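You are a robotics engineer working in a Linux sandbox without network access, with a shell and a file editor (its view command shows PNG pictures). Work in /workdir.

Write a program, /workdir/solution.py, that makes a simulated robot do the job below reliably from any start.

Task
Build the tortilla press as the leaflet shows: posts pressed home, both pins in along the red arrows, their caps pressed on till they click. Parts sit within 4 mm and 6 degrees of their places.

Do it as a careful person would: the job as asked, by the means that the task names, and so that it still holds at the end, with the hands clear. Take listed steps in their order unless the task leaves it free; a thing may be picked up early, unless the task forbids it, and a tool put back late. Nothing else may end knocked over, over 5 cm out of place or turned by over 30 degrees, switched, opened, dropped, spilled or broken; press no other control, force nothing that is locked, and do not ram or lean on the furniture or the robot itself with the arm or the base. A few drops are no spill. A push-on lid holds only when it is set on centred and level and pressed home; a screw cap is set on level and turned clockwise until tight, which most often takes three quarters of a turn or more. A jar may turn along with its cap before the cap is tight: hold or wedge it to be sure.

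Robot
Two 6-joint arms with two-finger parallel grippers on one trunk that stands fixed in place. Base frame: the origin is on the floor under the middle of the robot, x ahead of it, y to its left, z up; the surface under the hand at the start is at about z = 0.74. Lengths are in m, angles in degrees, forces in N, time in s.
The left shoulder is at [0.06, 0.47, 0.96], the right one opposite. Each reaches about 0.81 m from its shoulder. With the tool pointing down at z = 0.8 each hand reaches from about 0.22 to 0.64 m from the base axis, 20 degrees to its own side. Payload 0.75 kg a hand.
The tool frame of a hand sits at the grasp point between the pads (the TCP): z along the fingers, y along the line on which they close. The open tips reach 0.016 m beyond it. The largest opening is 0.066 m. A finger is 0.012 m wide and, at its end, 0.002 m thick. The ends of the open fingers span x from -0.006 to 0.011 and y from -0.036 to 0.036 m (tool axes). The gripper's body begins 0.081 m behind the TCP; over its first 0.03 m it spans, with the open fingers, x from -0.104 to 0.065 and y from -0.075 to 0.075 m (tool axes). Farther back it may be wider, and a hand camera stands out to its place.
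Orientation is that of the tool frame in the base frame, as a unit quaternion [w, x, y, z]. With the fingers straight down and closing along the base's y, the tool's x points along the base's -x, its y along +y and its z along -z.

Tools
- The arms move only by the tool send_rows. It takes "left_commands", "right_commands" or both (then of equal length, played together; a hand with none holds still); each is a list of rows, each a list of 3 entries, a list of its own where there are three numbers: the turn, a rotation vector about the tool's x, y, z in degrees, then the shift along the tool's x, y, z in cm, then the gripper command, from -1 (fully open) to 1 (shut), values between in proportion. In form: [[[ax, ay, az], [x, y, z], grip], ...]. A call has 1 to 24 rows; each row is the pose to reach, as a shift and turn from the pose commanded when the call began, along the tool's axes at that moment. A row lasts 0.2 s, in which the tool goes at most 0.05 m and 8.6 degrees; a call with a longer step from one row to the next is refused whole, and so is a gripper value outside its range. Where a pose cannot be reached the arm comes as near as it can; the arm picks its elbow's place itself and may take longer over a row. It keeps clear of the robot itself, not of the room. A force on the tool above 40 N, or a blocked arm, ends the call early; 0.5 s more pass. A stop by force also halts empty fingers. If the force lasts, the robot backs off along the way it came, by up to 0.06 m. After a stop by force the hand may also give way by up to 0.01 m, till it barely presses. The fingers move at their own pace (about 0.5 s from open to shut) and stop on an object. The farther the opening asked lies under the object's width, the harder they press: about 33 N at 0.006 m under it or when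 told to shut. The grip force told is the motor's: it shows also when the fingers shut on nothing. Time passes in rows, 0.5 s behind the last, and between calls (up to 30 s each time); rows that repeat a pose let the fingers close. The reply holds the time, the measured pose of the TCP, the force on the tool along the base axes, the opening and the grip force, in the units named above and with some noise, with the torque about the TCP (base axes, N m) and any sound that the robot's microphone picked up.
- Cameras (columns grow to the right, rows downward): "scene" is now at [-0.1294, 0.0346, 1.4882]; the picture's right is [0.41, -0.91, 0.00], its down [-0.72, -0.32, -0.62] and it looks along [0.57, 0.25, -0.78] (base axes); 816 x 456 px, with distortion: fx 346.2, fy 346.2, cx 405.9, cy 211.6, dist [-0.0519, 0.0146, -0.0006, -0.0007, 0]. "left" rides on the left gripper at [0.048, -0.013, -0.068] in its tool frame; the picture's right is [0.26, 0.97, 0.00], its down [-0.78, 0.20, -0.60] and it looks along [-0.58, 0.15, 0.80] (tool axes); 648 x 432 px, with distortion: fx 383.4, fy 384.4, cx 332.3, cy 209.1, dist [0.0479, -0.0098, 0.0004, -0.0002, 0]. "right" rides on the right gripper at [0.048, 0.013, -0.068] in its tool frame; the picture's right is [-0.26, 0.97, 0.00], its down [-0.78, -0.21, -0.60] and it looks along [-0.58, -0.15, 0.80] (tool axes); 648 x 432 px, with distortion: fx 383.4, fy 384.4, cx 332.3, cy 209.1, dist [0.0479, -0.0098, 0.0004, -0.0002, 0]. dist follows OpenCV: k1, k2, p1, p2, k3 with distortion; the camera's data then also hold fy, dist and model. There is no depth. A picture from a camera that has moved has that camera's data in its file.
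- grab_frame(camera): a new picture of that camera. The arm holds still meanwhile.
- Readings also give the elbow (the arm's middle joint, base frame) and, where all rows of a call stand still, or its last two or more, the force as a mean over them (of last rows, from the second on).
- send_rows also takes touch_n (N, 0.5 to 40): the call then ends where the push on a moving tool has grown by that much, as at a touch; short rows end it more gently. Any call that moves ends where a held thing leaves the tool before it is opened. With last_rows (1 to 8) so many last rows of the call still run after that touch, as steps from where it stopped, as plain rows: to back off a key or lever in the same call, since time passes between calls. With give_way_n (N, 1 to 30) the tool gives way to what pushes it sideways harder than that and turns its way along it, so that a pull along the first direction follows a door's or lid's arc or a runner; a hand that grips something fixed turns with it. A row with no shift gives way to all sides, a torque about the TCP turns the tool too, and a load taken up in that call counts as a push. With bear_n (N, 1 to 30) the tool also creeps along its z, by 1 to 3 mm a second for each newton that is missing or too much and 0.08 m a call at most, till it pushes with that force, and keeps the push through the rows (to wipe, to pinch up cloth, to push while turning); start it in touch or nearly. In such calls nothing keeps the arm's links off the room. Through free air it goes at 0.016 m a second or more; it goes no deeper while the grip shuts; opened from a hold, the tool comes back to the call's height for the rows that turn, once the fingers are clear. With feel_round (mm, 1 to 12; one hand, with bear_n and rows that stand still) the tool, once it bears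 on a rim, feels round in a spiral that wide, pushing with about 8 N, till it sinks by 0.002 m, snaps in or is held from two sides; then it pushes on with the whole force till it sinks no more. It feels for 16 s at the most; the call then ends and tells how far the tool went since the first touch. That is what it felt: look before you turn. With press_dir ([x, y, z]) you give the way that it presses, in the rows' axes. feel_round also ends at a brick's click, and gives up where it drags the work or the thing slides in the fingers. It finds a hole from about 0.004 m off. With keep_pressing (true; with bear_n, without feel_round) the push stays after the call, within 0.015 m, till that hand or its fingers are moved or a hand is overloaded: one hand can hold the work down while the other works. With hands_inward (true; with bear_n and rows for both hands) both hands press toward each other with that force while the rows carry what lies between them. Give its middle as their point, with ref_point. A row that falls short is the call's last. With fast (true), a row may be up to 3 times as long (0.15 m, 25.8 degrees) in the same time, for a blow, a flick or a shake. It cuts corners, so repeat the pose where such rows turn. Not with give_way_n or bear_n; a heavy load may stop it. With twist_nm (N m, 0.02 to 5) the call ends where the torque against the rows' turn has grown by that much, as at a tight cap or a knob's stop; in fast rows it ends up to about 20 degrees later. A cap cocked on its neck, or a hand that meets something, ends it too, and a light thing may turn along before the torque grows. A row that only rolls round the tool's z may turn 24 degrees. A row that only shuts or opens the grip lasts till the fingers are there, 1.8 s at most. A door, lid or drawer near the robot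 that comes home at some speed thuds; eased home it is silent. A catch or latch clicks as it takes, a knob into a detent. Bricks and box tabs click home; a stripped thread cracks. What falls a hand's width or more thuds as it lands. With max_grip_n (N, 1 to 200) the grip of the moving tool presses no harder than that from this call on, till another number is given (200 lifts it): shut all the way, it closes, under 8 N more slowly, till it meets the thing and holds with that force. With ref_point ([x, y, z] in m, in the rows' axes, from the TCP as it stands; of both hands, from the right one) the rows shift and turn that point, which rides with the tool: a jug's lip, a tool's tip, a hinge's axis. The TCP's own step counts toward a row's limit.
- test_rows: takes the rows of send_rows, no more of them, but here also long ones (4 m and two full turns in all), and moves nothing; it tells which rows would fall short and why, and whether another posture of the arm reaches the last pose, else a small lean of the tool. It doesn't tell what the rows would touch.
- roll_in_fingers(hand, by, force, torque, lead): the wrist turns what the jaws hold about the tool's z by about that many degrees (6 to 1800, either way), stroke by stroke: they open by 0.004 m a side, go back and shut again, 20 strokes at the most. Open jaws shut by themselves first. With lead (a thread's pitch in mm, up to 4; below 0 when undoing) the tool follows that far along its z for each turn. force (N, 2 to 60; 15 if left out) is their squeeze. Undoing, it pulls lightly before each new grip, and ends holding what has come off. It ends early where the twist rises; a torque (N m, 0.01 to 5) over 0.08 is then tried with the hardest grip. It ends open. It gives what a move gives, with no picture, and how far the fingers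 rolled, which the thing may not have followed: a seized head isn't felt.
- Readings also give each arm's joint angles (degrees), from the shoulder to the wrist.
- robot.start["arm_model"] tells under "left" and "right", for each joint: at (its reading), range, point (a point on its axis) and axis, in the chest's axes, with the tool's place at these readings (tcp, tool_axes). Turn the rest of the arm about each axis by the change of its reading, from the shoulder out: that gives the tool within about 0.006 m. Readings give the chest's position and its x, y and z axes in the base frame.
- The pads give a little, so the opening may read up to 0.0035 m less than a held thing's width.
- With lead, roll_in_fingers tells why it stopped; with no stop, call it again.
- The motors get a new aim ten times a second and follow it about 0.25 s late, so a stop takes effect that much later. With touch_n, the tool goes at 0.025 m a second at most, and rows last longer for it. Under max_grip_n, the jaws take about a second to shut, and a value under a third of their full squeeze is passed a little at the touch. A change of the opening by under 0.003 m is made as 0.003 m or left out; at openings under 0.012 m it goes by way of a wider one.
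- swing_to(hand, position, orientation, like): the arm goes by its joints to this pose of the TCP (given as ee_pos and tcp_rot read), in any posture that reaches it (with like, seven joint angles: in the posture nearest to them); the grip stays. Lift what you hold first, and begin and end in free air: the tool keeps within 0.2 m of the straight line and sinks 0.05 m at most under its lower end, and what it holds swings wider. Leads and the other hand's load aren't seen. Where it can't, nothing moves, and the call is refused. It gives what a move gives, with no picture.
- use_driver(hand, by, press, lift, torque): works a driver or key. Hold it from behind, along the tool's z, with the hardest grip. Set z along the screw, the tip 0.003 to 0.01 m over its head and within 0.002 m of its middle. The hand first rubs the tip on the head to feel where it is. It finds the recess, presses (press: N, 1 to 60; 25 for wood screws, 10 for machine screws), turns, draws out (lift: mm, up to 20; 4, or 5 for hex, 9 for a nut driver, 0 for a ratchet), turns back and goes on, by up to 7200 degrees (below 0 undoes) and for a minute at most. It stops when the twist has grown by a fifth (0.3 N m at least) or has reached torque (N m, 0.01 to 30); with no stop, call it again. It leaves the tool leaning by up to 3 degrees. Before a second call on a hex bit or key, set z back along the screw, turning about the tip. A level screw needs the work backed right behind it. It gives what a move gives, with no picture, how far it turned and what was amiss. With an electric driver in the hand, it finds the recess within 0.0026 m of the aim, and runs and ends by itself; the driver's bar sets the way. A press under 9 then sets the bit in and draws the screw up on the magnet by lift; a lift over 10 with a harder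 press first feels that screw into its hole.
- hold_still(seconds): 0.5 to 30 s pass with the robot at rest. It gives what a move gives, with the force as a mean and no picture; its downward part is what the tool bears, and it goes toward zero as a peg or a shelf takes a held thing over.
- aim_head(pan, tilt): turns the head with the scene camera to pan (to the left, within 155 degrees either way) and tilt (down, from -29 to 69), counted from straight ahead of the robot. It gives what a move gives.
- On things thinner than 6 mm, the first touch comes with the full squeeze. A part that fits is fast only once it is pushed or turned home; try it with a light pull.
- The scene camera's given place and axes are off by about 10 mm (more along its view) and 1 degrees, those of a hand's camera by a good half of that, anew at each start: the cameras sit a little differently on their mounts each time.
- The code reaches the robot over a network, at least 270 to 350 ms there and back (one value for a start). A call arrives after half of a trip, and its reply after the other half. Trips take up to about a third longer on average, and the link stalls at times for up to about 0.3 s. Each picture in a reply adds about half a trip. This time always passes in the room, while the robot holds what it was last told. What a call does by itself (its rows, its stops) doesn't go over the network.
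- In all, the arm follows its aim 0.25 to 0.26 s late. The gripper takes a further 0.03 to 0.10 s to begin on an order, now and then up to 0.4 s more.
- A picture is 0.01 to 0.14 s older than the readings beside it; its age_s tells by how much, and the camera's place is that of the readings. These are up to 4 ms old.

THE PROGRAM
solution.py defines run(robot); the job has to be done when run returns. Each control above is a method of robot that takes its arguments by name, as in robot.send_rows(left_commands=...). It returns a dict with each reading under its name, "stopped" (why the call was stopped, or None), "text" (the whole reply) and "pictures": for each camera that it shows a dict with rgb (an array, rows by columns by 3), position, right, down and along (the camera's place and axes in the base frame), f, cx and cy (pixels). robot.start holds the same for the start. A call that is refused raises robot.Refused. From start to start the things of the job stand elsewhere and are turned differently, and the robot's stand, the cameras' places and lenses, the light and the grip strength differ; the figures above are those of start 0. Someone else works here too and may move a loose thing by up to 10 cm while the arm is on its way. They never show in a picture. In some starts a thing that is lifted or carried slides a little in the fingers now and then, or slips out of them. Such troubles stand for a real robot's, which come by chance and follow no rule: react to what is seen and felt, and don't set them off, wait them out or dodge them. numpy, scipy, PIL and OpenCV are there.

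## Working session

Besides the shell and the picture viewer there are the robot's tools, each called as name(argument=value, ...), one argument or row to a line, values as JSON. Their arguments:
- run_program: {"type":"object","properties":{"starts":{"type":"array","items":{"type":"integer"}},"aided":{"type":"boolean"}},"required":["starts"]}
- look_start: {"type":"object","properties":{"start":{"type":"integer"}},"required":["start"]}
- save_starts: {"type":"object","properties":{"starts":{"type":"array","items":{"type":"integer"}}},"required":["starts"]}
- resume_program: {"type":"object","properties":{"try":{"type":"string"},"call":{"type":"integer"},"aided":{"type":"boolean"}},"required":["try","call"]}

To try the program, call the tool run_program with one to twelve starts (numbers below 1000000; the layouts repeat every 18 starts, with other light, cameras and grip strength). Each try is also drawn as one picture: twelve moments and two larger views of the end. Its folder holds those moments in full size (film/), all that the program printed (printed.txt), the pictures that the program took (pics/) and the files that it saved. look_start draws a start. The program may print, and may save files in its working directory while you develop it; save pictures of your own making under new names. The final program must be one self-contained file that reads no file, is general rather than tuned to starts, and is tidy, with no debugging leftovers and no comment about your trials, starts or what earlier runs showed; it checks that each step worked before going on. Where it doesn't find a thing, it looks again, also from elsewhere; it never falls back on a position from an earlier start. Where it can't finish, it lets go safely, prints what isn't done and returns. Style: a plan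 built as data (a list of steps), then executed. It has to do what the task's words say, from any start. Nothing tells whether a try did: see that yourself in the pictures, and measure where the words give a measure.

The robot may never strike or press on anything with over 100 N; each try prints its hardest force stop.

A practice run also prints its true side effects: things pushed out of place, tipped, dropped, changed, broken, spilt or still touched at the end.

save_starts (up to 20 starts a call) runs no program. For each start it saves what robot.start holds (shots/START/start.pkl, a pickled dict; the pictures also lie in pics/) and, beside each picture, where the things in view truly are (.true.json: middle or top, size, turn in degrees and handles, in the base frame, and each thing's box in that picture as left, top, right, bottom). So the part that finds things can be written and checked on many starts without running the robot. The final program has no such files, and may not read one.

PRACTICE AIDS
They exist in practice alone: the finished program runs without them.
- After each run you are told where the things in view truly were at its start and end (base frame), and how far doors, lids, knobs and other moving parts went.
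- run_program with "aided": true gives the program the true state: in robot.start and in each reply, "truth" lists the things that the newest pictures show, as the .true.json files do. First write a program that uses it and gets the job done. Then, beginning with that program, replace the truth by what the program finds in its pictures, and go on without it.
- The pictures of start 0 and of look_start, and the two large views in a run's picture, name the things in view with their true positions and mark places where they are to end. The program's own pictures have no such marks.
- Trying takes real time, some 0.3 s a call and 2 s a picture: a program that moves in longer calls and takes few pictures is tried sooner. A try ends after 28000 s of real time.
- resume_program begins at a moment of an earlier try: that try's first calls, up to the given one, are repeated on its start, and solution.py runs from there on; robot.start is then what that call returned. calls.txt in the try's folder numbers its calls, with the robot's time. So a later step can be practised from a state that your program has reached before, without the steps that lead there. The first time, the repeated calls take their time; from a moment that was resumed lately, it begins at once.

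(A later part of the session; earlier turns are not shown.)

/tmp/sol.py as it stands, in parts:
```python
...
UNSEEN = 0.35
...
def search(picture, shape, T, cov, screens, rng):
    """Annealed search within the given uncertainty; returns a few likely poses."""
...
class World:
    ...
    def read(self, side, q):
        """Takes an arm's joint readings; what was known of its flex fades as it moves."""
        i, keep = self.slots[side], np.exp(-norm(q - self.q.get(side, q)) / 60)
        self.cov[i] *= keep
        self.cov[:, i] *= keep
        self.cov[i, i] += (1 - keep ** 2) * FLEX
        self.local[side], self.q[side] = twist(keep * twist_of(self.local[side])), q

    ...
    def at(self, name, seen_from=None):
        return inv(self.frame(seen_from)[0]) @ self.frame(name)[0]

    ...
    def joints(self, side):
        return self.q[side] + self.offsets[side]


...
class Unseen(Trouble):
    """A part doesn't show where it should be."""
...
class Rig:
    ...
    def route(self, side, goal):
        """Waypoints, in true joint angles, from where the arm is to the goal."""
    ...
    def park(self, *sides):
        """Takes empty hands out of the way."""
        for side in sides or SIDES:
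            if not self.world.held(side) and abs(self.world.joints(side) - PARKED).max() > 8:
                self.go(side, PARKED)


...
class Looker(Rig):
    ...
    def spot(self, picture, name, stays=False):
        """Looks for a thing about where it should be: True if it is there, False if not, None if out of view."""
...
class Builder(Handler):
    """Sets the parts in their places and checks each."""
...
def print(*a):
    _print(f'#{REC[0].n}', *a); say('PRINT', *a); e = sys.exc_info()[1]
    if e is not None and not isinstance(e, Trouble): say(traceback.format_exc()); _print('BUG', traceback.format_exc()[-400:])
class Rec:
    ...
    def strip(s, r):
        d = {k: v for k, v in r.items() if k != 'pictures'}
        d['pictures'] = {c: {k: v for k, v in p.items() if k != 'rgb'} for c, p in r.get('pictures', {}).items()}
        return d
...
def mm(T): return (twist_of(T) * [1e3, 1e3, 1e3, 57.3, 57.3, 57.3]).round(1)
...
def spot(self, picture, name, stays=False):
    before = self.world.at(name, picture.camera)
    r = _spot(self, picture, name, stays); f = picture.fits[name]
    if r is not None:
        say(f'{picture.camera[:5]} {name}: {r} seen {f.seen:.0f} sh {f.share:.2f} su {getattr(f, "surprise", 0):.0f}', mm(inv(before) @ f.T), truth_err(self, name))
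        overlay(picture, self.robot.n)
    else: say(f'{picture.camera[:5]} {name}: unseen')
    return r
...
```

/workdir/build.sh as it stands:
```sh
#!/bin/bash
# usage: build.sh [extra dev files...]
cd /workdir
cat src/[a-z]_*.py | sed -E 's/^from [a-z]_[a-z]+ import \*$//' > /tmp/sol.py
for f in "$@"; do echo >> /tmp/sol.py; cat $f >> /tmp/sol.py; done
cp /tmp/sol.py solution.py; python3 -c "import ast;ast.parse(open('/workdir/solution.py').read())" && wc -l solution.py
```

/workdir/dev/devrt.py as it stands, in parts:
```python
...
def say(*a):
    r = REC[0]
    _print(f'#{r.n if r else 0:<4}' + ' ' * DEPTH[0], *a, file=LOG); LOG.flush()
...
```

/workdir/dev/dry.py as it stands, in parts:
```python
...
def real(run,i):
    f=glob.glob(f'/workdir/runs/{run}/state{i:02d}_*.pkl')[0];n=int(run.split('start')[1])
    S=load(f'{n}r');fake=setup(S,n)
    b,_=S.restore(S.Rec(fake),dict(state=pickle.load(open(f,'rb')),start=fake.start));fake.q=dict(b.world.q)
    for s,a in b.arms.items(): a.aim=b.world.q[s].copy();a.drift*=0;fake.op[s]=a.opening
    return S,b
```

```bash
cd /workdir && cat > dev/falses.py <<'E'
# contexts in which spot() said False
import sys,glob,re,collections
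C=collections.Counter()
for f in sorted(sum((glob.glob(f'/workdir/runs/{b}_*/log.txt') for b in sys.argv[2:]),[])):
    L=open(f).read().split('\n');stack={};step=''
    for i,l in enumerate(L):
        m=re.match(r'#(\d+)( +)(.*)',l)
        if not m: continue
        d=len(m[1].ljust(4))+len(m[2])-4+len(m[1])-len(m[1]);d=m.start(3);t=m[3]
        if t.startswith('===='): step=t.split('t=')[0][9:]
        if t.startswith('> '): stack={k:v for k,v in stack.items() if k<d};stack[d]=t.split()[1]
        if re.search(sys.argv[1]+r'.*: False',t):
            ctx=[v for k,v in sorted(stack.items()) if k<d]
            print(f.split('/')[3],m[1],step.strip(),'/'.join(ctx[-2:]),re.sub(' +',' ',t)[:50],re.sub(' +',' ',t.split('err')[-1]) if 'err' in t else '')
E
python3 dev/falses.py base 031 029 028 | cut -c1-170; python3 dev/falses.py '' 031 029 028 027 026 025 | grep confirm | cut -c1-170 | tail -40
```

```text
028_start152 258 5 second tall post finish right base: False seen 25 sh 0.29 su 0 [ 0. -0. -0  [-2.3 -0.7 0. ]
028_start170 151 3 second short post enter/line_up right base: False seen 23 sh 0.53 su 1 [ 0.6 0.1 -  [-2.7 -2.1 0.1]
028_start170 273 5 second tall post finish right base: False seen 20 sh 0.06 su 0 [ 0. -0. -0  [-2.6 -2.5 0.1]
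028_start206 150 3 second short post enter/line_up right base: False seen 33 sh 0.35 su 1 [ 0.5 0. -0  [-1.3 -3.3 0. ]
028_start206 248 5 second tall post enter/line_up right base: False seen 24 sh 0.29 su 0 [ 0.3 -0.1   [-1.5 -3. -0.1]
029_start107 212 4 first tall post enter/line_up right base: False seen 58 sh 0.11 su 0 [-0. 0. 0.   [ 3.3 0.6 -0.1]
029_start107 220 4 first tall post enter/line_up right base: False seen 72 sh 0.23 su 0 [ 0.2 0. -0  [ 3.7 0.5 -0.1]
029_start107 223 4 first tall post enter right base: False seen 69 sh 0.05 su 0 [ 0. -0. -0  [ 3.9 0.4 -0.2]
029_start107 228 4 first tall post enter/line_up right base: False seen 48 sh 0.05 su 0 [-0. 0. 0.   [ 3.5 0.5 -0.1]
029_start107 231 4 first tall post enter/line_up right base: False seen 61 sh 0.03 su 0 [ 0. 0. -0.  [ 3.6 0.6 -0.1]
029_start107 234 4 first tall post enter right base: False seen 88 sh 0.06 su 0 [-0. -0. 0.  [ 3.8 0.7 -0.1]
029_start107 243 4 first tall post finish right base: False seen 60 sh 0.01 su 0 [-0. 0. 0.   [ 3.2 1.5 -0.1]
029_start107 259 5 second tall post begin/offer right base: False seen 57 sh 0.21 su 0 [ 0.4 -0.1   [ 3.1 1.4 -0.1]
029_start107 264 5 second tall post enter/line_up right base: False seen 86 sh 0.37 su 2 [-0.2 -0.3   [ 3.1 1.5 -0.1]
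029_start107 268 5 second tall post enter/line_up right base: False seen 89 sh 0.45 su 1 [-0.2 -0.2   [ 3.1 1.5 -0.1]
029_start107 273 5 second tall post enter right base: False seen 89 sh 0.40 su 0 [ 0.1 -0. -  [ 3.4 1.4 -0.1]
029_start107 276 5 second tall post enter right base: False seen 89 sh 0.34 su 0 [ 0. 0. -0.  [ 3.6 1. -0.1]
029_start107 287 5 second tall post finish right base: False seen 108 sh 0.36 su 0 [ 0.5 0.3   [ 3.3 1.3 -0.1]
029_start109 119 3 second short post enter right base: False seen 60 sh 0.52 su 0 [-0.1 0. 0.  [ 0.3 -2.4 -0.1]
029_start109 122 3 second short post enter right base: False seen 108 sh 0.46 su 7 [-0.3 -0.5  [ 0.3 -2.3 -0.1]
029_start112 212 4 first tall post enter/line_up right base: False seen 30 sh 0.22 su 0 [-0.6 0.1 0  [ 0.5 -2. 0.1]
029_start112 216 4 first tall post enter/line_up right base: False seen 52 sh 0.15 su 0 [-0.2 -0. 0  [ 0.6 -2. 0. ]
029_start112 219 4 first tall post enter right base: False seen 83 sh 0.43 su 1 [ 0.6 0.1 -  [ 0.5 -2.1 0. ]
029_start112 230 4 first tall post finish right base: False seen 54 sh 0.20 su 1 [ 0.8 -0. -  [ 0.2 -2.4 0. ]
029_start119 256 5 second tall post finish right base: False seen 25 sh 0.54 su 0 [ 0.1 -0. -  [ 3.6 0.3 -0.2]
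029_start152 158 3 second short post enter/line_up right base: False seen 31 sh 0.35 su 0 [ 0.2 0. -0  [-2.4 -0.7 0. ]
029_start152 166 3 second short post enter/line_up right base: False seen 38 sh 0.49 su 0 [ 0.2 0.1 -  [-2.4 -0.7 0. ]
029_start152 183 3 second short post finish right base: False seen 35 sh 0.41 su 3 [ 0.5 0. -1  [-2.1 -0.8 0.1]
029_start188 236 5 second tall post enter/line_up right base: False seen 15 sh 0.28 su 0 [ 0.2 -0. -  [-1.4 -2.4 0.1]
029_start97 89 2 first short post enter/line_up left base: False seen 311 sh 0.95 su 42 [ 1.5 2.2   [-0.4 -1.5 0. ]
031_start231 581 10 lever pin finish right base: False seen 33 sh 0.43 su 0 [-0.2 -0.2   [-2.2 -1.4 -0.3]
031_start232 465 8 plate cap enter/line_up left base: False seen 20 sh 0.38 su 1 [ 0. -0. -0.  [ 2.1 -3.7 -0.2]
031_start232 646 11 lever cap enter/line_up left base: False seen 39 sh 0.33 su 1 [ 0.2 -0.2 -  [ 2.6 -3.8 -0.2]
031_start232 651 11 lever cap enter left base: False seen 33 sh 0.18 su 3 [ 0.7 -0.1 -  [ 2.7 -3.7 -0.2]
031_start238 217 4 first tall post enter/line_up right base: False seen 65 sh 0.23 su 2 [ 1.1 -0.2   [ 1. -2.1 -0. ]
031_start238 224 4 first tall post enter/line_up right base: False seen 81 sh 0.30 su 0 [ 0.2 0.1 -  [ 1.1 -2.3 -0. ]
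031_start238 232 4 first tall post enter right base: False seen 81 sh 0.44 su 0 [ 0.1 0.1 -  [ 1. -2.3 -0. ]
031_start238 235 4 first tall post enter right base: False seen 90 sh 0.20 su 1 [ 0.3 0.5 -  [ 0.9 -2.2 -0.1]
031_start238 245 4 first tall post finish right base: False seen 90 sh 0.27 su 0 [ 0.2 0.1 -  [ 2.1 -2.8 -0.1]
031_start243 189 4 first tall post enter/line_up left base: False seen 285 sh 0.96 su 47 [-1.2 -2.5  [ 7.9 2.9 -0.1]
031_start243 570 11 lever cap line_up left base: False seen 52 sh 0.20 su 0 [ 0.2 -0.2 -  [10.3 1.5 -0.2]
031_start243 588 11 lever cap enter/line_up left base: False seen 47 sh 0.24 su 0 [ 0.2 -0. -0  [10.3 1.5 -0.2]
031_start243 596 11 lever cap enter left base: False seen 38 sh 0.34 su 4 [ 0.9 -0.1 -  [10.2 1.3 -0.2]
031_start243 599 11 lever cap enter/line_up left base: False seen 41 sh 0.21 su 1 [ 0.3 0. -0.  [10.4 1.2 -0.2]
031_start243 607 11 lever cap enter left base: False seen 40 sh 0.25 su 5 [ 0.9 0. -0.  [10.2 0.9 -0.3]
031_start243 610 11 lever cap enter/line_up left base: False seen 40 sh 0.15 su 0 [ 0.2 -0.1 -  [10.6 0.9 -0.3]
031_start243 618 11 lever cap enter left base: False seen 35 sh 0.26 su 5 [ 0.9 -0. -0  [10.3 0.9 -0.3]
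031_start245 248 5 second tall post enter/line_up right base: False seen 24 sh 0.45 su 0 [-0. -0. 0.  [ 3.7 -0.3 -0.2]
031_start245 253 5 second tall post enter/line_up left base: False seen 301 sh 0.77 su 48 [ 3.1 0.1   [ 3.8 -0.3 -0.2]
031_start245 270 5 second tall post finish right base: False seen 40 sh 0.31 su 0 [-0.1 0. 0.  [ 4.7 -1.6 -0.2]
031_start245 340 6 plate finish right base: False seen 78 sh 0.54 su 2 [-0.5 -0.4   [ 4.5 -0.7 -0.1]
031_start267 43 1 bring the base within reach take_stock scene base: False seen 162 sh 0.06 su 0 [ 0.1 -0.   [-76. -4.8 -0.1]
031_start268 152 3 second short post enter/line_up right base: False seen 58 sh 0.40 su 3 [-0.7 0.2 -  [ 2.2 -2.7 -0.2]
031_start268 157 3 second short post enter/line_up right base: False seen 61 sh 0.37 su 7 [ 0.9 -0.7   [ 2.3 -2.6 -0.3]
031_start268 172 3 second short post finish right base: False seen 73 sh 0.33 su 0 [ 0.1 -0. 0  [ 2.4 -2.6 -0.3]
025_start101 152 3 second short post close_on/confirm right short post 2: False seen 175 sh 0.00 su 0 [   [34.5 48. -0.1]
025_start108 25 1 bring the base within reach close_on/confirm left base: False seen 531 sh 0.00 su 0 [0. 0. 0. 0  [-31.6 51.1 -0.4]
025_start111 62 1 bring the base within reach close_on/confirm right base: False seen 595 sh 0.02 su 0 [ 0.1 -0.   [71.2 19.9 -0.3]
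026_start104 47 1 bring the base within reach close_on/confirm right short post 1: False seen 273 sh 0.00 su 0 [   [-81.1 17.3 -0. ]
028_start154 226 5 second tall post close_on/confirm right tall post 1: False seen 228 sh 0.01 su 0 [ 0  [36.8 76.6 -0.1]
029_start109 79 3 second short post close_on/confirm right short post 1: False seen 190 sh 0.00 su 0 [0  [-27.7 55.3 -0. ]
029_start112 58 2 first short post close_on/confirm right short post 1: False seen 286 sh 0.00 su 0 [   [ 32. -85. 0.3]
029_start97 39 2 first short post close_on/confirm right short post 1: False seen 159 sh 0.00 su 0 [   [ 9.5 55.6 -0.1]
031_start231 627 11 lever cap close_on/confirm right tall post 2: False seen 44 sh 0.33 su 0 [-0.  [-2.4 -0.8 0.2]
031_start232 259 5 second tall post close_on/confirm right tall post 2: False seen 143 sh 0.00 su 0 [0.  [ 9.8 52.8 -0.1]
031_start240 216 5 second tall post close_on/confirm right tall post 2: False seen 243 sh 0.01 su 0 [-0  [-1.7 64.1 -0.1]
031_start241 74 2 first short post close_on/confirm right short post 1: False seen 140 sh 0.00 su 0 [   [21.2 87.2 0. ]
031_start243 262 6 plate close_on/confirm left plate: False seen 353 sh 0.05 su 5 [ 0.1 2.2   [-40.7 -20.6 -0.1]
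031_start250 24 1 bring the base within reach draw_in/confirm right short post 1: False seen 125 sh 0.00 su 0 [   [-45.2 39.7 -0.2]
```

```bash
cd /workdir && cat > /tmp/blind.py <<'E'
# the hand's own first look at an offered part fails
_inspect = Builder.inspect
def inspect(self, cameras, name, place):
    f = sys._getframe(1)
    if f.f_code.co_name == 'offer' and len(cameras) == 1 and self.at_work is None and sys.exc_info()[1] is None and cameras[0] == self.world.parent[name]:
        say('FORCED UNSEEN'); raise Unseen('forced')
    return _inspect(self, cameras, name, place)
Builder.inspect = inspect
E
./build.sh dev/devrt.py /tmp/blind.py
```

```text
3114 solution.py
```

run_program(
  starts=[252,253,254,255,260,262,264,265,266,269,286,304],
  aided=true,
)

```text
start 252: the program ran to its end; ended at 1223 s after 660 calls; force stops 0; side effects: none; picture: runs/032_start252/film.png
truly, at the start (base frame, m): tortilla press base middle [0.431, 0.035, 0.757], turned 83.0 degrees; press plate middle [0.4, 0.247, 0.761], turned -95.0 degrees; lever middle [0.408, 0.379, 0.751], turned -89.0 degrees; steel pin middle [0.345, -0.168, 0.757], turned -2.0 degrees; steel pin middle [0.297, -0.167, 0.757], turned -2.0 degrees; short post middle [0.732, -0.209, 0.75], turned 130.0 degrees; short post middle [0.659, -0.152, 0.75], turned -94.0 degrees; tall post middle [0.468, -0.162, 0.75], turned 30.0 degrees; tall post middle [0.474, -0.253, 0.75], turned -153.0 degrees; red cap middle [0.342, -0.262, 0.756], turned -2.0 degrees; red cap middle [0.294, -0.261, 0.756], turned -2.0 degrees; pin rest middle [0.321, -0.193, 0.748], turned -92.0 degrees
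truly, at the end (base frame, m): tortilla press base middle [0.383, 0.014, 0.757], turned 97.0 degrees; press plate middle [0.362, 0.012, 0.795], turned 97.0 degrees; lever middle [0.367, 0.013, 0.827], turned 97.0 degrees; steel pin middle [0.271, 0.001, 0.804], turned -173.0 degrees; steel pin middle [0.493, 0.027, 0.826], turned 7.0 degrees; short post middle [0.275, -0.028, 0.788], turned -84.0 degrees; short post middle [0.268, 0.03, 0.788], turned -83.0 degrees; tall post middle [0.491, 0.056, 0.799], turned -84.0 degrees; tall post middle [0.497, -0.002, 0.799], turned -84.0 degrees; red cap middle [0.265, 0.051, 0.804], turned -173.0 degrees; red cap middle [0.488, 0.077, 0.826], turned 7.0 degrees; pin rest middle [0.319, -0.194, 0.748], turned -92.0 degrees
#660 The press is built.

start 253: the program ran to its end; ended at 1185 s after 629 calls; force stops 0; side effects: none; picture: runs/032_start253/film.png
truly, at the start (base frame, m): tortilla press base middle [0.349, -0.064, 0.757], turned -94.0 degrees; press plate middle [0.358, 0.216, 0.761], turned -68.0 degrees; lever middle [0.409, 0.444, 0.751], turned 115.0 degrees; steel pin middle [0.294, -0.268, 0.757], turned -6.0 degrees; steel pin middle [0.246, -0.263, 0.757], turned -6.0 degrees; short post middle [0.395, -0.359, 0.75], turned 118.0 degrees; short post middle [0.331, -0.473, 0.75], turned -136.0 degrees; tall post middle [0.412, -0.258, 0.75], turned -28.0 degrees; tall post middle [0.656, -0.211, 0.75], turned -18.0 degrees; red cap middle [0.284, -0.362, 0.756], turned -6.0 degrees; red cap middle [0.236, -0.356, 0.756], turned -6.0 degrees; pin rest middle [0.268, -0.291, 0.748], turned -96.0 degrees; leaflet middle [0.712, 0.088, 0.873], turned -89.0 degrees
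truly, at the end (base frame, m): tortilla press base middle [0.381, -0.004, 0.757], turned -89.0 degrees; press plate middle [0.401, -0.005, 0.795], turned -90.0 degrees; lever middle [0.395, -0.006, 0.827], turned -90.0 degrees; steel pin middle [0.492, -0.004, 0.804], turned 1.0 degrees; steel pin middle [0.268, -0.006, 0.826], turned -179.0 degrees; short post middle [0.492, 0.026, 0.788], turned -90.0 degrees; short post middle [0.493, -0.032, 0.788], turned -90.0 degrees; tall post middle [0.269, -0.034, 0.799], turned -90.0 degrees; tall post middle [0.268, 0.024, 0.799], turned -89.0 degrees; red cap middle [0.492, -0.054, 0.804], turned 1.0 degrees; red cap middle [0.269, -0.056, 0.826], turned -180.0 degrees; pin rest middle [0.265, -0.291, 0.748], turned -97.0 degrees
#175 second tall post: the tall post lies otherwise than expected
#180 second tall post: the tall post lies otherwise than expected
#629 The press is built.

start 254: the program ran to its end; ended at 1195 s after 650 calls; force stops 0; side effects: none; picture: runs/032_start254/film.png
truly, at the start (base frame, m): tortilla press base middle [0.358, 0.042, 0.757], turned -91.0 degrees; press plate middle [0.419, 0.237, 0.761], turned -91.0 degrees; lever middle [0.42, 0.402, 0.751], turned 84.0 degrees; steel pin middle [0.282, -0.194, 0.757], turned 15.0 degrees; steel pin middle [0.235, -0.206, 0.757], turned 15.0 degrees; short post middle [0.399, -0.195, 0.75], turned -126.0 degrees; short post middle [0.504, -0.246, 0.75], turned -83.0 degrees; tall post middle [0.412, -0.303, 0.75], turned 149.0 degrees; tall post middle [0.472, -0.114, 0.75], turned -67.0 degrees; red cap middle [0.306, -0.285, 0.756], turned 15.0 degrees; red cap middle [0.259, -0.297, 0.756], turned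 15.0 degrees; pin rest middle [0.266, -0.225, 0.748], turned -75.0 degrees; leaflet middle [0.733, -0.055, 0.873], turned -91.0 degrees
truly, at the end (base frame, m): tortilla press base middle [0.412, 0.021, 0.757], turned -90.0 degrees; press plate middle [0.433, 0.023, 0.795], turned -90.0 degrees; lever middle [0.428, 0.022, 0.827], turned -90.0 degrees; steel pin middle [0.525, 0.021, 0.804], turned 0.0 degrees; steel pin middle [0.3, 0.02, 0.826], turned 0.0 degrees; short post middle [0.524, -0.007, 0.788], turned -90.0 degrees; short post middle [0.524, 0.051, 0.788], turned 90.0 degrees; tall post middle [0.3, 0.05, 0.799], turned -90.0 degrees; tall post middle [0.3, -0.008, 0.799], turned -90.0 degrees; red cap middle [0.525, -0.029, 0.804], turned 0.0 degrees; red cap middle [0.3, -0.03, 0.826], turned 1.0 degrees; pin rest middle [0.264, -0.226, 0.748], turned -75.0 degrees
#44 bring the base within reach: the base lies otherwise than expected
#650 The press is built.

start 255: the program ran to its end; ended at 1438 s after 729 calls; force stops 0; side effects: none; picture: runs/032_start255/film.png
truly, at the start (base frame, m): tortilla press base middle [0.464, -0.011, 0.757], turned 88.0 degrees; press plate middle [0.442, 0.198, 0.761], turned -84.0 degrees; lever middle [0.384, 0.368, 0.751], turned -91.0 degrees; steel pin middle [0.36, -0.283, 0.757], turned 19.0 degrees; steel pin middle [0.315, -0.299, 0.757], turned 19.0 degrees; short post middle [0.217, 0.022, 0.75], turned -86.0 degrees; short post middle [0.559, -0.307, 0.75], turned -148.0 degrees; tall post middle [0.259, -0.142, 0.75], turned 18.0 degrees; tall post middle [0.498, -0.185, 0.75], turned 96.0 degrees; red cap middle [0.391, -0.372, 0.756], turned 19.0 degrees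; red cap middle [0.345, -0.388, 0.756], turned 19.0 degrees; pin rest middle [0.346, -0.315, 0.748], turned -71.0 degrees; leaflet middle [0.732, -0.001, 0.873], turned -90.0 degrees
truly, at the end (base frame, m): tortilla press base middle [0.404, -0.002, 0.757], turned 85.0 degrees; press plate middle [0.383, 0.001, 0.795], turned 85.0 degrees; lever middle [0.389, -0.001, 0.827], turned 85.0 degrees; steel pin middle [0.293, 0.009, 0.804], turned 175.0 degrees; steel pin middle [0.516, -0.012, 0.826], turned -5.0 degrees; short post middle [0.29, -0.02, 0.788], turned 85.0 degrees; short post middle [0.296, 0.037, 0.788], turned -95.0 degrees; tall post middle [0.513, -0.042, 0.799], turned -96.0 degrees; tall post middle [0.519, 0.016, 0.799], turned -95.0 degrees; red cap middle [0.52, 0.038, 0.826], turned 175.0 degrees; red cap middle [0.298, 0.059, 0.804], turned -5.0 degrees; pin rest middle [0.345, -0.316, 0.748], turned -71.0 degrees
#242 second tall post: the tall post slipped out of the right hand
#673 lever cap: the cap did not click
#729 The press is built.

start 260: the program ran to its end; ended at 1325 s after 676 calls; force stops 0; side effects: none; picture: runs/032_start260/film.png
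truly, at the start (base frame, m): tortilla press base middle [0.498, -0.068, 0.757], turned -93.0 degrees; press plate middle [0.577, 0.131, 0.761], turned -88.0 degrees; lever middle [0.562, 0.302, 0.751], turned -71.0 degrees; steel pin middle [0.463, -0.326, 0.757], turned -28.0 degrees; steel pin middle [0.42, -0.303, 0.757], turned -28.0 degrees; short post middle [0.504, -0.2, 0.75], turned 179.0 degrees; short post middle [0.724, -0.286, 0.75], turned 95.0 degrees; tall post middle [0.617, -0.272, 0.75], turned 76.0 degrees; tall post middle [0.381, -0.231, 0.75], turned -158.0 degrees; red cap middle [0.418, -0.409, 0.756], turned -28.0 degrees; red cap middle [0.376, -0.386, 0.756], turned -28.0 degrees; pin rest middle [0.43, -0.338, 0.748], turned -118.0 degrees
truly, at the end (base frame, m): tortilla press base middle [0.401, 0.017, 0.756], turned -91.0 degrees; press plate middle [0.421, 0.018, 0.794], turned -91.0 degrees; lever middle [0.415, 0.017, 0.826], turned -91.0 degrees; steel pin middle [0.512, 0.015, 0.804], turned 179.0 degrees; steel pin middle [0.289, 0.018, 0.824], turned -1.0 degrees; short post middle [0.513, 0.045, 0.788], turned -91.0 degrees; short post middle [0.512, -0.013, 0.788], turned -91.0 degrees; tall post middle [0.289, 0.048, 0.797], turned -91.0 degrees; tall post middle [0.288, -0.01, 0.797], turned -91.0 degrees; red cap middle [0.511, -0.035, 0.804], turned -1.0 degrees; red cap middle [0.288, -0.032, 0.824], turned 179.0 degrees; pin rest middle [0.429, -0.338, 0.748], turned -118.0 degrees
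#56 first short post: the short post is not where it was
#274 plate: there is no clear way for the arm
#676 The press is built.

start 262: the program ran to its end; ended at 1263 s after 647 calls; force stops 0; side effects: none; picture: runs/032_start262/film.png
truly, at the start (base frame, m): tortilla press base middle [0.542, -0.054, 0.757], turned -100.0 degrees; press plate middle [0.586, 0.206, 0.761], turned 156.0 degrees; lever middle [0.59, 0.388, 0.751], turned -83.0 degrees; steel pin middle [0.421, -0.265, 0.757], turned -17.0 degrees; steel pin middle [0.375, -0.251, 0.757], turned -17.0 degrees; short post middle [0.667, -0.348, 0.75], turned 13.0 degrees; short post middle [0.535, -0.339, 0.75], turned -1.0 degrees; tall post middle [0.529, -0.227, 0.75], turned 168.0 degrees; tall post middle [0.661, -0.244, 0.75], turned -156.0 degrees; red cap middle [0.394, -0.355, 0.756], turned -17.0 degrees; red cap middle [0.348, -0.341, 0.756], turned -17.0 degrees; pin rest middle [0.391, -0.283, 0.748], turned -107.0 degrees
truly, at the end (base frame, m): tortilla press base middle [0.411, -0.002, 0.757], turned -95.0 degrees; press plate middle [0.432, -0.003, 0.795], turned -95.0 degrees; lever middle [0.427, -0.004, 0.827], turned -95.0 degrees; steel pin middle [0.299, 0.006, 0.826], turned -5.0 degrees; steel pin middle [0.523, -0.011, 0.804], turned -5.0 degrees; short post middle [0.521, -0.04, 0.788], turned -95.0 degrees; short post middle [0.525, 0.018, 0.788], turned -94.0 degrees; tall post middle [0.302, 0.036, 0.799], turned -95.0 degrees; tall post middle [0.297, -0.022, 0.799], turned 85.0 degrees; red cap middle [0.295, -0.044, 0.826], turned 175.0 degrees; red cap middle [0.519, -0.061, 0.804], turned 175.0 degrees; pin rest middle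 [0.389, -0.283, 0.748], turned -108.0 degrees
#647 The press is built.

start 264: the program ran to its end; ended at 1076 s after 582 calls; force stops 0; side effects: none; picture: runs/032_start264/film.png
truly, at the start (base frame, m): tortilla press base middle [0.411, 0.021, 0.757], turned -91.0 degrees; press plate middle [0.496, 0.238, 0.761], turned -81.0 degrees; lever middle [0.51, 0.428, 0.751], turned -82.0 degrees; steel pin middle [0.412, -0.149, 0.757], turned 15.0 degrees; steel pin middle [0.366, -0.161, 0.757], turned 15.0 degrees; short post middle [0.492, -0.341, 0.75], turned 3.0 degrees; short post middle [0.385, -0.372, 0.75], turned 116.0 degrees; tall post middle [0.254, -0.166, 0.75], turned -77.0 degrees; tall post middle [0.665, -0.19, 0.75], turned 21.0 degrees; red cap middle [0.436, -0.24, 0.756], turned 15.0 degrees; red cap middle [0.39, -0.252, 0.756], turned 15.0 degrees; pin rest middle [0.396, -0.18, 0.748], turned -75.0 degrees
truly, at the end (base frame, m): tortilla press base middle [0.41, 0.02, 0.757], turned -91.0 degrees; press plate middle [0.431, 0.02, 0.795], turned -91.0 degrees; lever middle [0.426, 0.018, 0.827], turned -91.0 degrees; steel pin middle [0.298, 0.02, 0.826], turned -1.0 degrees; steel pin middle [0.522, 0.018, 0.804], turned -1.0 degrees; short post middle [0.522, -0.01, 0.788], turned -91.0 degrees; short post middle [0.522, 0.048, 0.788], turned -91.0 degrees; tall post middle [0.298, -0.008, 0.799], turned -91.0 degrees; tall post middle [0.299, 0.05, 0.799], turned -91.0 degrees; red cap middle [0.297, -0.03, 0.826], turned 179.0 degrees; red cap middle [0.521, -0.032, 0.804], turned -1.0 degrees
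#582 The press is built.

start 265: the program ran to its end; ended at 1160 s after 632 calls; force stops 0; side effects: none; picture: runs/032_start265/film.png
truly, at the start (base frame, m): tortilla press base middle [0.376, -0.049, 0.757], turned -106.0 degrees; press plate middle [0.355, 0.207, 0.761], turned -98.0 degrees; lever middle [0.392, 0.418, 0.751], turned -62.0 degrees; steel pin middle [0.365, -0.259, 0.757], turned -6.0 degrees; steel pin middle [0.317, -0.254, 0.757], turned -6.0 degrees; short post middle [0.449, -0.247, 0.75], turned 167.0 degrees; short post middle [0.469, -0.45, 0.75], turned -171.0 degrees; tall post middle [0.361, -0.454, 0.75], turned -177.0 degrees; tall post middle [0.564, -0.284, 0.75], turned 131.0 degrees; red cap middle [0.354, -0.353, 0.756], turned -6.0 degrees; red cap middle [0.306, -0.347, 0.756], turned -6.0 degrees; pin rest middle [0.338, -0.282, 0.748], turned -96.0 degrees; leaflet middle [0.783, -0.149, 0.873], turned -85.0 degrees
truly, at the end (base frame, m): tortilla press base middle [0.376, -0.016, 0.757], turned -88.0 degrees; press plate middle [0.397, -0.014, 0.795], turned -88.0 degrees; lever middle [0.391, -0.016, 0.827], turned -88.0 degrees; steel pin middle [0.488, -0.013, 0.804], turned -178.0 degrees; steel pin middle [0.263, -0.02, 0.826], turned 1.0 degrees; short post middle [0.488, -0.041, 0.788], turned -88.0 degrees; short post middle [0.487, 0.017, 0.788], turned -88.0 degrees; tall post middle [0.263, 0.01, 0.799], turned -88.0 degrees; tall post middle [0.265, -0.048, 0.799], turned -88.0 degrees; red cap middle [0.49, -0.063, 0.804], turned 2.0 degrees; red cap middle [0.265, -0.07, 0.826], turned -179.0 degrees; pin rest middle [0.337, -0.282, 0.748], turned -97.0 degrees
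#266 plate: the plate lies otherwise than expected
#632 The press is built.

start 266: the program ran to its end; ended at 1292 s after 682 calls; force stops 0; side effects: none; picture: runs/032_start266/film.png
truly, at the start (base frame, m): tortilla press base middle [0.349, 0.084, 0.757], turned -93.0 degrees; press plate middle [0.392, 0.285, 0.761], turned -91.0 degrees; lever middle [0.419, 0.524, 0.751], turned -40.0 degrees; steel pin middle [0.285, -0.167, 0.757], turned 2.0 degrees; steel pin middle [0.237, -0.169, 0.757], turned 2.0 degrees; short post middle [0.578, -0.008, 0.75], turned 17.0 degrees; short post middle [0.323, -0.058, 0.75], turned 0.0 degrees; tall post middle [0.484, -0.212, 0.75], turned -19.0 degrees; tall post middle [0.43, -0.1, 0.75], turned -170.0 degrees; red cap middle [0.288, -0.261, 0.756], turned 2.0 degrees; red cap middle [0.24, -0.263, 0.756], turned 2.0 degrees; pin rest middle [0.263, -0.194, 0.748], turned -88.0 degrees
truly, at the end (base frame, m): tortilla press base middle [0.382, 0.015, 0.757], turned -82.0 degrees; press plate middle [0.403, 0.019, 0.795], turned -82.0 degrees; lever middle [0.398, 0.018, 0.827], turned -82.0 degrees; steel pin middle [0.493, 0.03, 0.804], turned 7.0 degrees; steel pin middle [0.272, -0.001, 0.826], turned 8.0 degrees; short post middle [0.497, 0.002, 0.788], turned -82.0 degrees; short post middle [0.489, 0.059, 0.788], turned -82.0 degrees; tall post middle [0.267, 0.029, 0.799], turned -82.0 degrees; tall post middle [0.275, -0.028, 0.799], turned -82.0 degrees; red cap middle [0.5, -0.02, 0.804], turned 7.0 degrees; red cap middle [0.278, -0.05, 0.826], turned -173.0 degrees; pin rest middle [0.261, -0.194, 0.748], turned -89.0 degrees
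#68 bring the base within reach: the base lies otherwise than expected
#682 The press is built.

start 269: the program ran to its end; ended at 1219 s after 634 calls; force stops 0; side effects: none; picture: runs/032_start269/film.png
truly, at the start (base frame, m): tortilla press base middle [0.434, -0.102, 0.757], turned -97.0 degrees; press plate middle [0.428, 0.142, 0.761], turned -98.0 degrees; lever middle [0.422, 0.318, 0.751], turned -74.0 degrees; steel pin middle [0.398, -0.284, 0.757], turned 4.0 degrees; steel pin middle [0.35, -0.287, 0.757], turned 4.0 degrees; short post middle [0.638, -0.157, 0.75], turned 171.0 degrees; short post middle [0.501, -0.346, 0.75], turned -32.0 degrees; tall post middle [0.612, -0.407, 0.75], turned 14.0 degrees; tall post middle [0.362, -0.475, 0.75], turned 58.0 degrees; red cap middle [0.404, -0.378, 0.756], turned 4.0 degrees; red cap middle [0.357, -0.381, 0.756], turned 4.0 degrees; pin rest middle [0.376, -0.312, 0.748], turned -86.0 degrees
truly, at the end (base frame, m): tortilla press base middle [0.389, -0.036, 0.757], turned -94.0 degrees; press plate middle [0.41, -0.037, 0.795], turned -94.0 degrees; lever middle [0.405, -0.039, 0.827], turned -94.0 degrees; steel pin middle [0.278, -0.029, 0.826], turned -4.0 degrees; steel pin middle [0.501, -0.042, 0.804], turned -4.0 degrees; short post middle [0.499, -0.072, 0.788], turned -94.0 degrees; short post middle [0.503, -0.014, 0.788], turned -94.0 degrees; tall post middle [0.276, -0.058, 0.799], turned -94.0 degrees; tall post middle [0.28, 0.0, 0.799], turned -94.0 degrees; red cap middle [0.498, -0.092, 0.804], turned -4.0 degrees; red cap middle [0.274, -0.079, 0.826], turned -4.0 degrees; pin rest middle [0.374, -0.312, 0.748], turned -87.0 degrees
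#634 The press is built.

start 286: the program ran to its end; ended at 1352 s after 724 calls; force stops 0; side effects: none; picture: runs/032_start286/film.png
truly, at the start (base frame, m): tortilla press base middle [0.402, 0.14, 0.757], turned 90.0 degrees; press plate middle [0.451, 0.35, 0.761], turned -86.0 degrees; lever middle [0.353, 0.522, 0.751], turned -77.0 degrees; steel pin middle [0.396, -0.087, 0.757], turned -15.0 degrees; steel pin middle [0.349, -0.074, 0.757], turned -15.0 degrees; short post middle [0.535, -0.019, 0.75], turned -42.0 degrees; short post middle [0.549, -0.164, 0.75], turned 124.0 degrees; tall post middle [0.254, -0.047, 0.75], turned -100.0 degrees; tall post middle [0.433, -0.257, 0.75], turned 161.0 degrees; red cap middle [0.371, -0.178, 0.756], turned -15.0 degrees; red cap middle [0.325, -0.165, 0.756], turned -15.0 degrees; pin rest middle [0.366, -0.106, 0.748], turned -105.0 degrees
truly, at the end (base frame, m): tortilla press base middle [0.387, 0.076, 0.757], turned 66.0 degrees; press plate middle [0.368, 0.084, 0.795], turned 67.0 degrees; lever middle [0.373, 0.081, 0.827], turned 66.0 degrees; steel pin middle [0.491, 0.032, 0.826], turned -23.0 degrees; steel pin middle [0.284, 0.12, 0.804], turned -24.0 degrees; short post middle [0.296, 0.147, 0.788], turned -114.0 degrees; short post middle [0.273, 0.094, 0.788], turned -114.0 degrees; tall post middle [0.479, 0.004, 0.799], turned -113.0 degrees; tall post middle [0.502, 0.058, 0.799], turned -114.0 degrees; red cap middle [0.304, 0.166, 0.804], turned -24.0 degrees; red cap middle [0.511, 0.078, 0.826], turned 157.0 degrees
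#306 plate: the plate lies otherwise than expected
#376 plate: the plate is -0.2 mm short of its place and 2.4 mm aside
#724 The press is built.

start 304: the program ran to its end; ended at 1488 s after 756 calls; force stops 0; side effects: none; picture: runs/032_start304/film.png
truly, at the start (base frame, m): tortilla press base middle [0.402, 0.14, 0.757], turned 90.0 degrees; press plate middle [0.451, 0.35, 0.761], turned -86.0 degrees; lever middle [0.353, 0.522, 0.751], turned -77.0 degrees; steel pin middle [0.396, -0.087, 0.757], turned -15.0 degrees; steel pin middle [0.349, -0.074, 0.757], turned -15.0 degrees; short post middle [0.535, -0.019, 0.75], turned -42.0 degrees; short post middle [0.549, -0.164, 0.75], turned 124.0 degrees; tall post middle [0.254, -0.047, 0.75], turned -100.0 degrees; tall post middle [0.433, -0.257, 0.75], turned 161.0 degrees; red cap middle [0.371, -0.178, 0.756], turned -15.0 degrees; red cap middle [0.325, -0.165, 0.756], turned -15.0 degrees; pin rest middle [0.366, -0.106, 0.748], turned -105.0 degrees; leaflet middle [0.755, 0.191, 0.873], turned -77.0 degrees
truly, at the end (base frame, m): tortilla press base middle [0.396, 0.064, 0.757], turned 75.0 degrees; press plate middle [0.375, 0.069, 0.795], turned 76.0 degrees; lever middle [0.381, 0.068, 0.827], turned 76.0 degrees; steel pin middle [0.287, 0.092, 0.804], turned -15.0 degrees; steel pin middle [0.504, 0.036, 0.826], turned 165.0 degrees; short post middle [0.295, 0.121, 0.788], turned -105.0 degrees; short post middle [0.28, 0.065, 0.788], turned 75.0 degrees; tall post middle [0.512, 0.063, 0.799], turned -105.0 degrees; tall post middle [0.497, 0.007, 0.799], turned -105.0 degrees; red cap middle [0.3, 0.14, 0.804], turned -15.0 degrees; red cap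 middle [0.517, 0.084, 0.826], turned 165.0 degrees
#703 lever cap: the cap did not click
#756 The press is built.
```

```bash
cd /workdir && grep -c "FORCED UNSEEN" runs/032_*/log.txt; grep -h "BUG\|STOPPED" runs/032_*/log.txt | cut -c1-140; dev/sh 032_start260 255 300 170
```

```text
runs/032_start252/log.txt:10
runs/032_start253/log.txt:10
runs/032_start254/log.txt:10
runs/032_start255/log.txt:10
runs/032_start260/log.txt:10
runs/032_start262/log.txt:10
runs/032_start264/log.txt:10
runs/032_start265/log.txt:10
runs/032_start266/log.txt:10
runs/032_start269/log.txt:10
runs/032_start286/log.txt:10
runs/032_start304/log.txt:10
#242       STOPPED stopped in row 6 (right hand): the held thing left the tool; the commanded pose is now the measured one
#256 < inspect out 28.9 aside 1.3 deg 0.2 [0.6 -1.2 28.9 0.2 -0. 0. ] 
#257 < settle 0.28 
#259 < inspect out 23.6 aside 0.3 deg 0.2 [-0. -0.3 23.6 0.1 0.1 0.2] 
#259 < settle 0.33 
#260 < advance (0.011 0.5) met -0.0 out 11.1 aside 0.2 deg 0.1 [0.1 -0.1 11.1 0. 0.1 0.1] right p [288.9 -87.9 845.1] F [0.7, 0.3, -0.1] op 0.0313 
#262 < inspect out 11.3 aside 0.4 deg 0.2 [0.4 -0. 11.3 -0.2 -0.1 -0. ] 
#263 < advance (0) met 1.8 out 1.1 aside 0.4 deg 0.2 [0.1 -0.4 1.1 0.1 -0. 0.2] right p [288.3 -87.8 835. ] F [-0.8, -1.0, 1.8] op 0.0313 
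#264 < push [-0. -0. 8.] right p [288.2 -88. 834.4] F [0.1, -0.6, 5.8] op 0.0313 
#265 < push [-0. -0. 14.] right p [288.3 -88. 834.3] F [-1.4, -0.8, 12.5] op 0.0313 
#266 < push [-0. -0. 20.] right p [288.4 -88.1 834.1] F [-0.6, 0.1, 19.8] op 0.0313 
#267 TEXT heard: snap
#267 < push [-0. -0. 26.] right p [288.8 -88.3 833.3] F [1.7, 1.5, 25.2] op 0.0313 
#268 < push [0. 0. 0.] right p [288.8 -88.6 833.5] F [-0.5, -0.5, -0.7] op 0.0313 
#268 > finish (left right) 0.003
#268 > let_go right base
#269 < push [0. 0. 0.] right p [288.8 -88.6 833.5] F [-0.1, 0.3, -2.7] op 0.0313 
#269 > back_off right 0.0413
#274 < inspect out 0.0 aside 0.2 deg 0.2 [0.2 -0.1 0. -0.1 0.2 -0.1] 
#274 ======== 6 plate t=545.5 cpu=69
#274 > begin plate[0. 0. 34.]
#274 > take_stock
#274 PRINT plate: there is no clear way for the arm
#274 > recover
#274 > begin plate[0. 0. 34.]
#274 > take_stock
#274 < route left 3 [0. -40. 122. 0. 98. 0.] 
#277 < route right 1 [0. -40. 122. 0. 98. 0.] 
#279 > centre_base 2.25
#279 < best_slide 3.805 
#279 < best_slide 3.805 
#279 > lift_and_centre plate plate[0. 0. 34.]
#279 < picks left plate 1.3 n 9 
#279 < placings left plate inf n 0 
#279 < picks right plate inf n 0 
#279 < placings right plate 0.2 n 8 
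#279 < placings left plate 2.8 n 4 
#279 < placings right plate 1.9 n 5 
#279 > pick_for (plate) {left right}
#279 < picks left plate 1.3 n 9 
#279 < picks right plate inf n 0 
#279 < picks left plate 0.2 n 20 
#279 < picks right plate inf n 0 
#279 < by_table 4.746 
#279 < transfers 7.746 
#279 > pick left plate G[-0. 7. 40. -116. 116. 20.] [554. 129. 740. 0. 0. -88.] [39. 46. 62. -15. 58. 48.]
#279 > close_on left plate G[-0. 7. 40. -116. 116. 20.] [39. 46. 62. -15. 58. 48.]
#280 < route left 1 [39. 46. 62. -15. 58. 48.] 
#281 > confirm left plate
#283 > confirm left plate
#286 < settle 0.52 
#287 < hold left p [561.6 128.9 781.1] F [-2.1, 1.7, 0.3] op 0.0357 tau 11.32 q [54.4 58.8] off [0.3 -0. 0.4 -0. 0. 0. ] 
#287 > haul_in left plate
#290 > centre_base 1 0.02
#290 < best_slide 4.142 
#290 < best_slide 4.142 
#290 > slide_base [..] right G[-29. 109. 62. -101. 101. 42.] [57. 46. 69. -51. 51. 88.]
#290 > stand_aside left
#290 < route left 1 [23. 11. 110. -22. 54. 80.] 
#291 > close_on right base G[-29. 109. 62. -101. 101. 42.] [57. 46. 69. -51. 51. 88.]
#292 < route right 1 [57. 46. 69. -51. 51. 88.] 
#293 > confirm right base
#295 > confirm right base
#297 < settle 0.88 
#300 < push [0. 0. 0.] right p [505.3 37.6 800.8] F [-0.5, -2.0, -3.3] op 0.019 
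#300 > back_off right 0.03
```

```bash
cd /workdir && grep -h "" runs/0{2[3-9],3[0-2]}_*/printed.txt | grep -v "press is built" | sed -E 's/^#[0-9]+ //; s/-?[0-9]+\.[0-9] mm/N mm/g; s/^[a-z ]+: //' | sort | uniq -c | sort -rn | head -40; cat > /tmp/t1.py <<'E'
import sys;sys.path.insert(0,'/workdir/dev');import dry,numpy as np,time
S,b=dry.real('032_start260',6)
print(b.world.joints('left').round(),b.world.joints('right').round(),S.mm(b.world.at('left')),S.mm(b.world.at('right')))
def trial(n=8):
    ok=0
    for i in range(n):
        try: b.route('left',S.PARKED);ok+=1
        except S.NoWay: pass
    return ok
t=time.time();print(trial(),time.time()-t)
b.park('right');print(trial())
E
python3 /tmp/t1.py
```

```text
     11 there is no clear way for the arm
     11 the tall post lies otherwise than expected
      9 the short post is not where it was
      8 the tall post is not where it should be
      8 the short post lies otherwise than expected
      8 the base is not where it was
      7 the short post slipped out of the right hand
      7 the arm did not get to its posture: stopped in row 9 (left hand): the arm was blocked; the commanded pose is now the measured one
      6 the cap did not click
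      5 there is no way to pick up the short post
      5 the plate lies otherwise than expected
      5 the plate is N mm short of its place and N mm aside
      5 the base lies otherwise than expected
      5 the arm did not get to its posture: stopped in row 8 (left hand): the arm was blocked; the commanded pose is now the measured one
      4 the short post does not go in
      4 the short post did not come along
      4 the fingers did not close squarely on the pin
      4 a pose is out of reach
      3 there is no good view of the cap
      3 the tall post slipped out of the right hand
      3 the tall post does not go in
      3 the pin slipped out of the right hand
      3 the lever is N mm short of its place and N mm aside
      3 the cap is not where it was
      3 the arm did not get to its posture: stopped in row 9 (left hand): the force on the tool passed its limit at 40 N (the readings are from after the stop); the commanded pose is now the measured one
      3 the arm did not get to its posture: stopped in row 7 (left hand): the arm was blocked; the commanded pose is now the measured one
      3 Not done: plate, plate pin, plate cap, lever, lever pin, lever cap, look the press over
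      2 there is no way to take hold of the pin on the base
      2 the short post is not where it should be
      2 the plate slipped out of the left hand
      2 the pin is N mm short of its place and N mm aside
      1 the tall post is not where it was
      1 the plate pin is not seen in its place
      1 the plate did not come along
      1 the arm was stopped: stopped (left hand): the arm was blocked; the commanded pose is now the measured one
      1 the arm did not get to its posture: stopped in row 8 (left hand): the force on the tool passed its limit at 40 N (the readings are from after the stop); the commanded pose is now the measured one
      1 the arm did not get to its posture: stopped in row 7 (left hand): the force on the tool passed its limit at 40 N (the readings are from after the stop); the commanded pose is now the measured one
      1 the arm did not get to its posture: stopped in row 6 (left hand): the arm was blocked; the commanded pose is now the measured one
      1 the arm did not get to its posture: stopped in row 5 (left hand): the arm was blocked; the commanded pose is now the measured one
      1 the arm did not get to its posture: stopped in row 4 (left hand): the arm was blocked; the commanded pose is now the measured one
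[  39.   32.   93. -109.  -52.  -57.] [ 36.  27. 137. -56. -66.  13.] [379.2  25.8 897.2 113.2 -51.7  13.4] [ 289.4 -116.7  859.1  -78.2   82.    59.7]
7 3.427666664123535
8
```

```bash
cd /workdir && grep -c "no clear way" runs/0{2[3-9],3[0-2]}_*/printed.txt | grep -v ":0"; grep -c "no way to pick\|does not go in\|did not come along\|squarely\|out of reach\|no good view\|take hold of\|not seen in" runs/0{2[3-9],3[0-2]}_*/printed.txt | grep -v ":0"; for f in runs/0{2[6-9],3[0-2]}_*/printed.txt; do n=$(sed -E 's/^#[0-9]+ //; s/:.*//' $f | sort | uniq -c | sort -rn | head -1 | awk '{print $1}'); [ "${n:-0}" -ge 3 ] && echo "$f $n"; done
```

```text
runs/027_start152/printed.txt:2
runs/028_start152/printed.txt:8
runs/032_start260/printed.txt:1
runs/023_start101/printed.txt:3
runs/023_start86/printed.txt:1
runs/023_start95/printed.txt:2
runs/024_start108/printed.txt:2
runs/024_start111/printed.txt:3
runs/024_start118/printed.txt:1
runs/024_start119/printed.txt:3
runs/024_start126/printed.txt:7
runs/025_start119/printed.txt:2
runs/025_start95/printed.txt:1
runs/026_start108/printed.txt:1
runs/027_start147/printed.txt:1
runs/027_start152/printed.txt:1
runs/027_start154/printed.txt:1
runs/028_start152/printed.txt:2
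runs/027_start152/printed.txt 7
runs/027_start154/printed.txt 7
runs/028_start152/printed.txt 7
runs/028_start188/printed.txt 3
runs/030_start231/printed.txt 7
runs/030_start232/printed.txt 7
```

```bash
cd /workdir && rm -rf dev/src_v4 && cp -r src dev/src_v4 && ./build.sh && cp solution.py dev/solution_v4.py && awk 'length>120' solution.py | wc -l; grep -n "STOP_AT\|open(\|pickle\|truth\|FORCED" solution.py; python3 -m pyflakes solution.py 2>&1 | head; md5sum solution.py
```

```text
2937 solution.py
0
python3.13: No module named pyflakes
683b64188c1b125f4bcce1d47b718c51  solution.py
```

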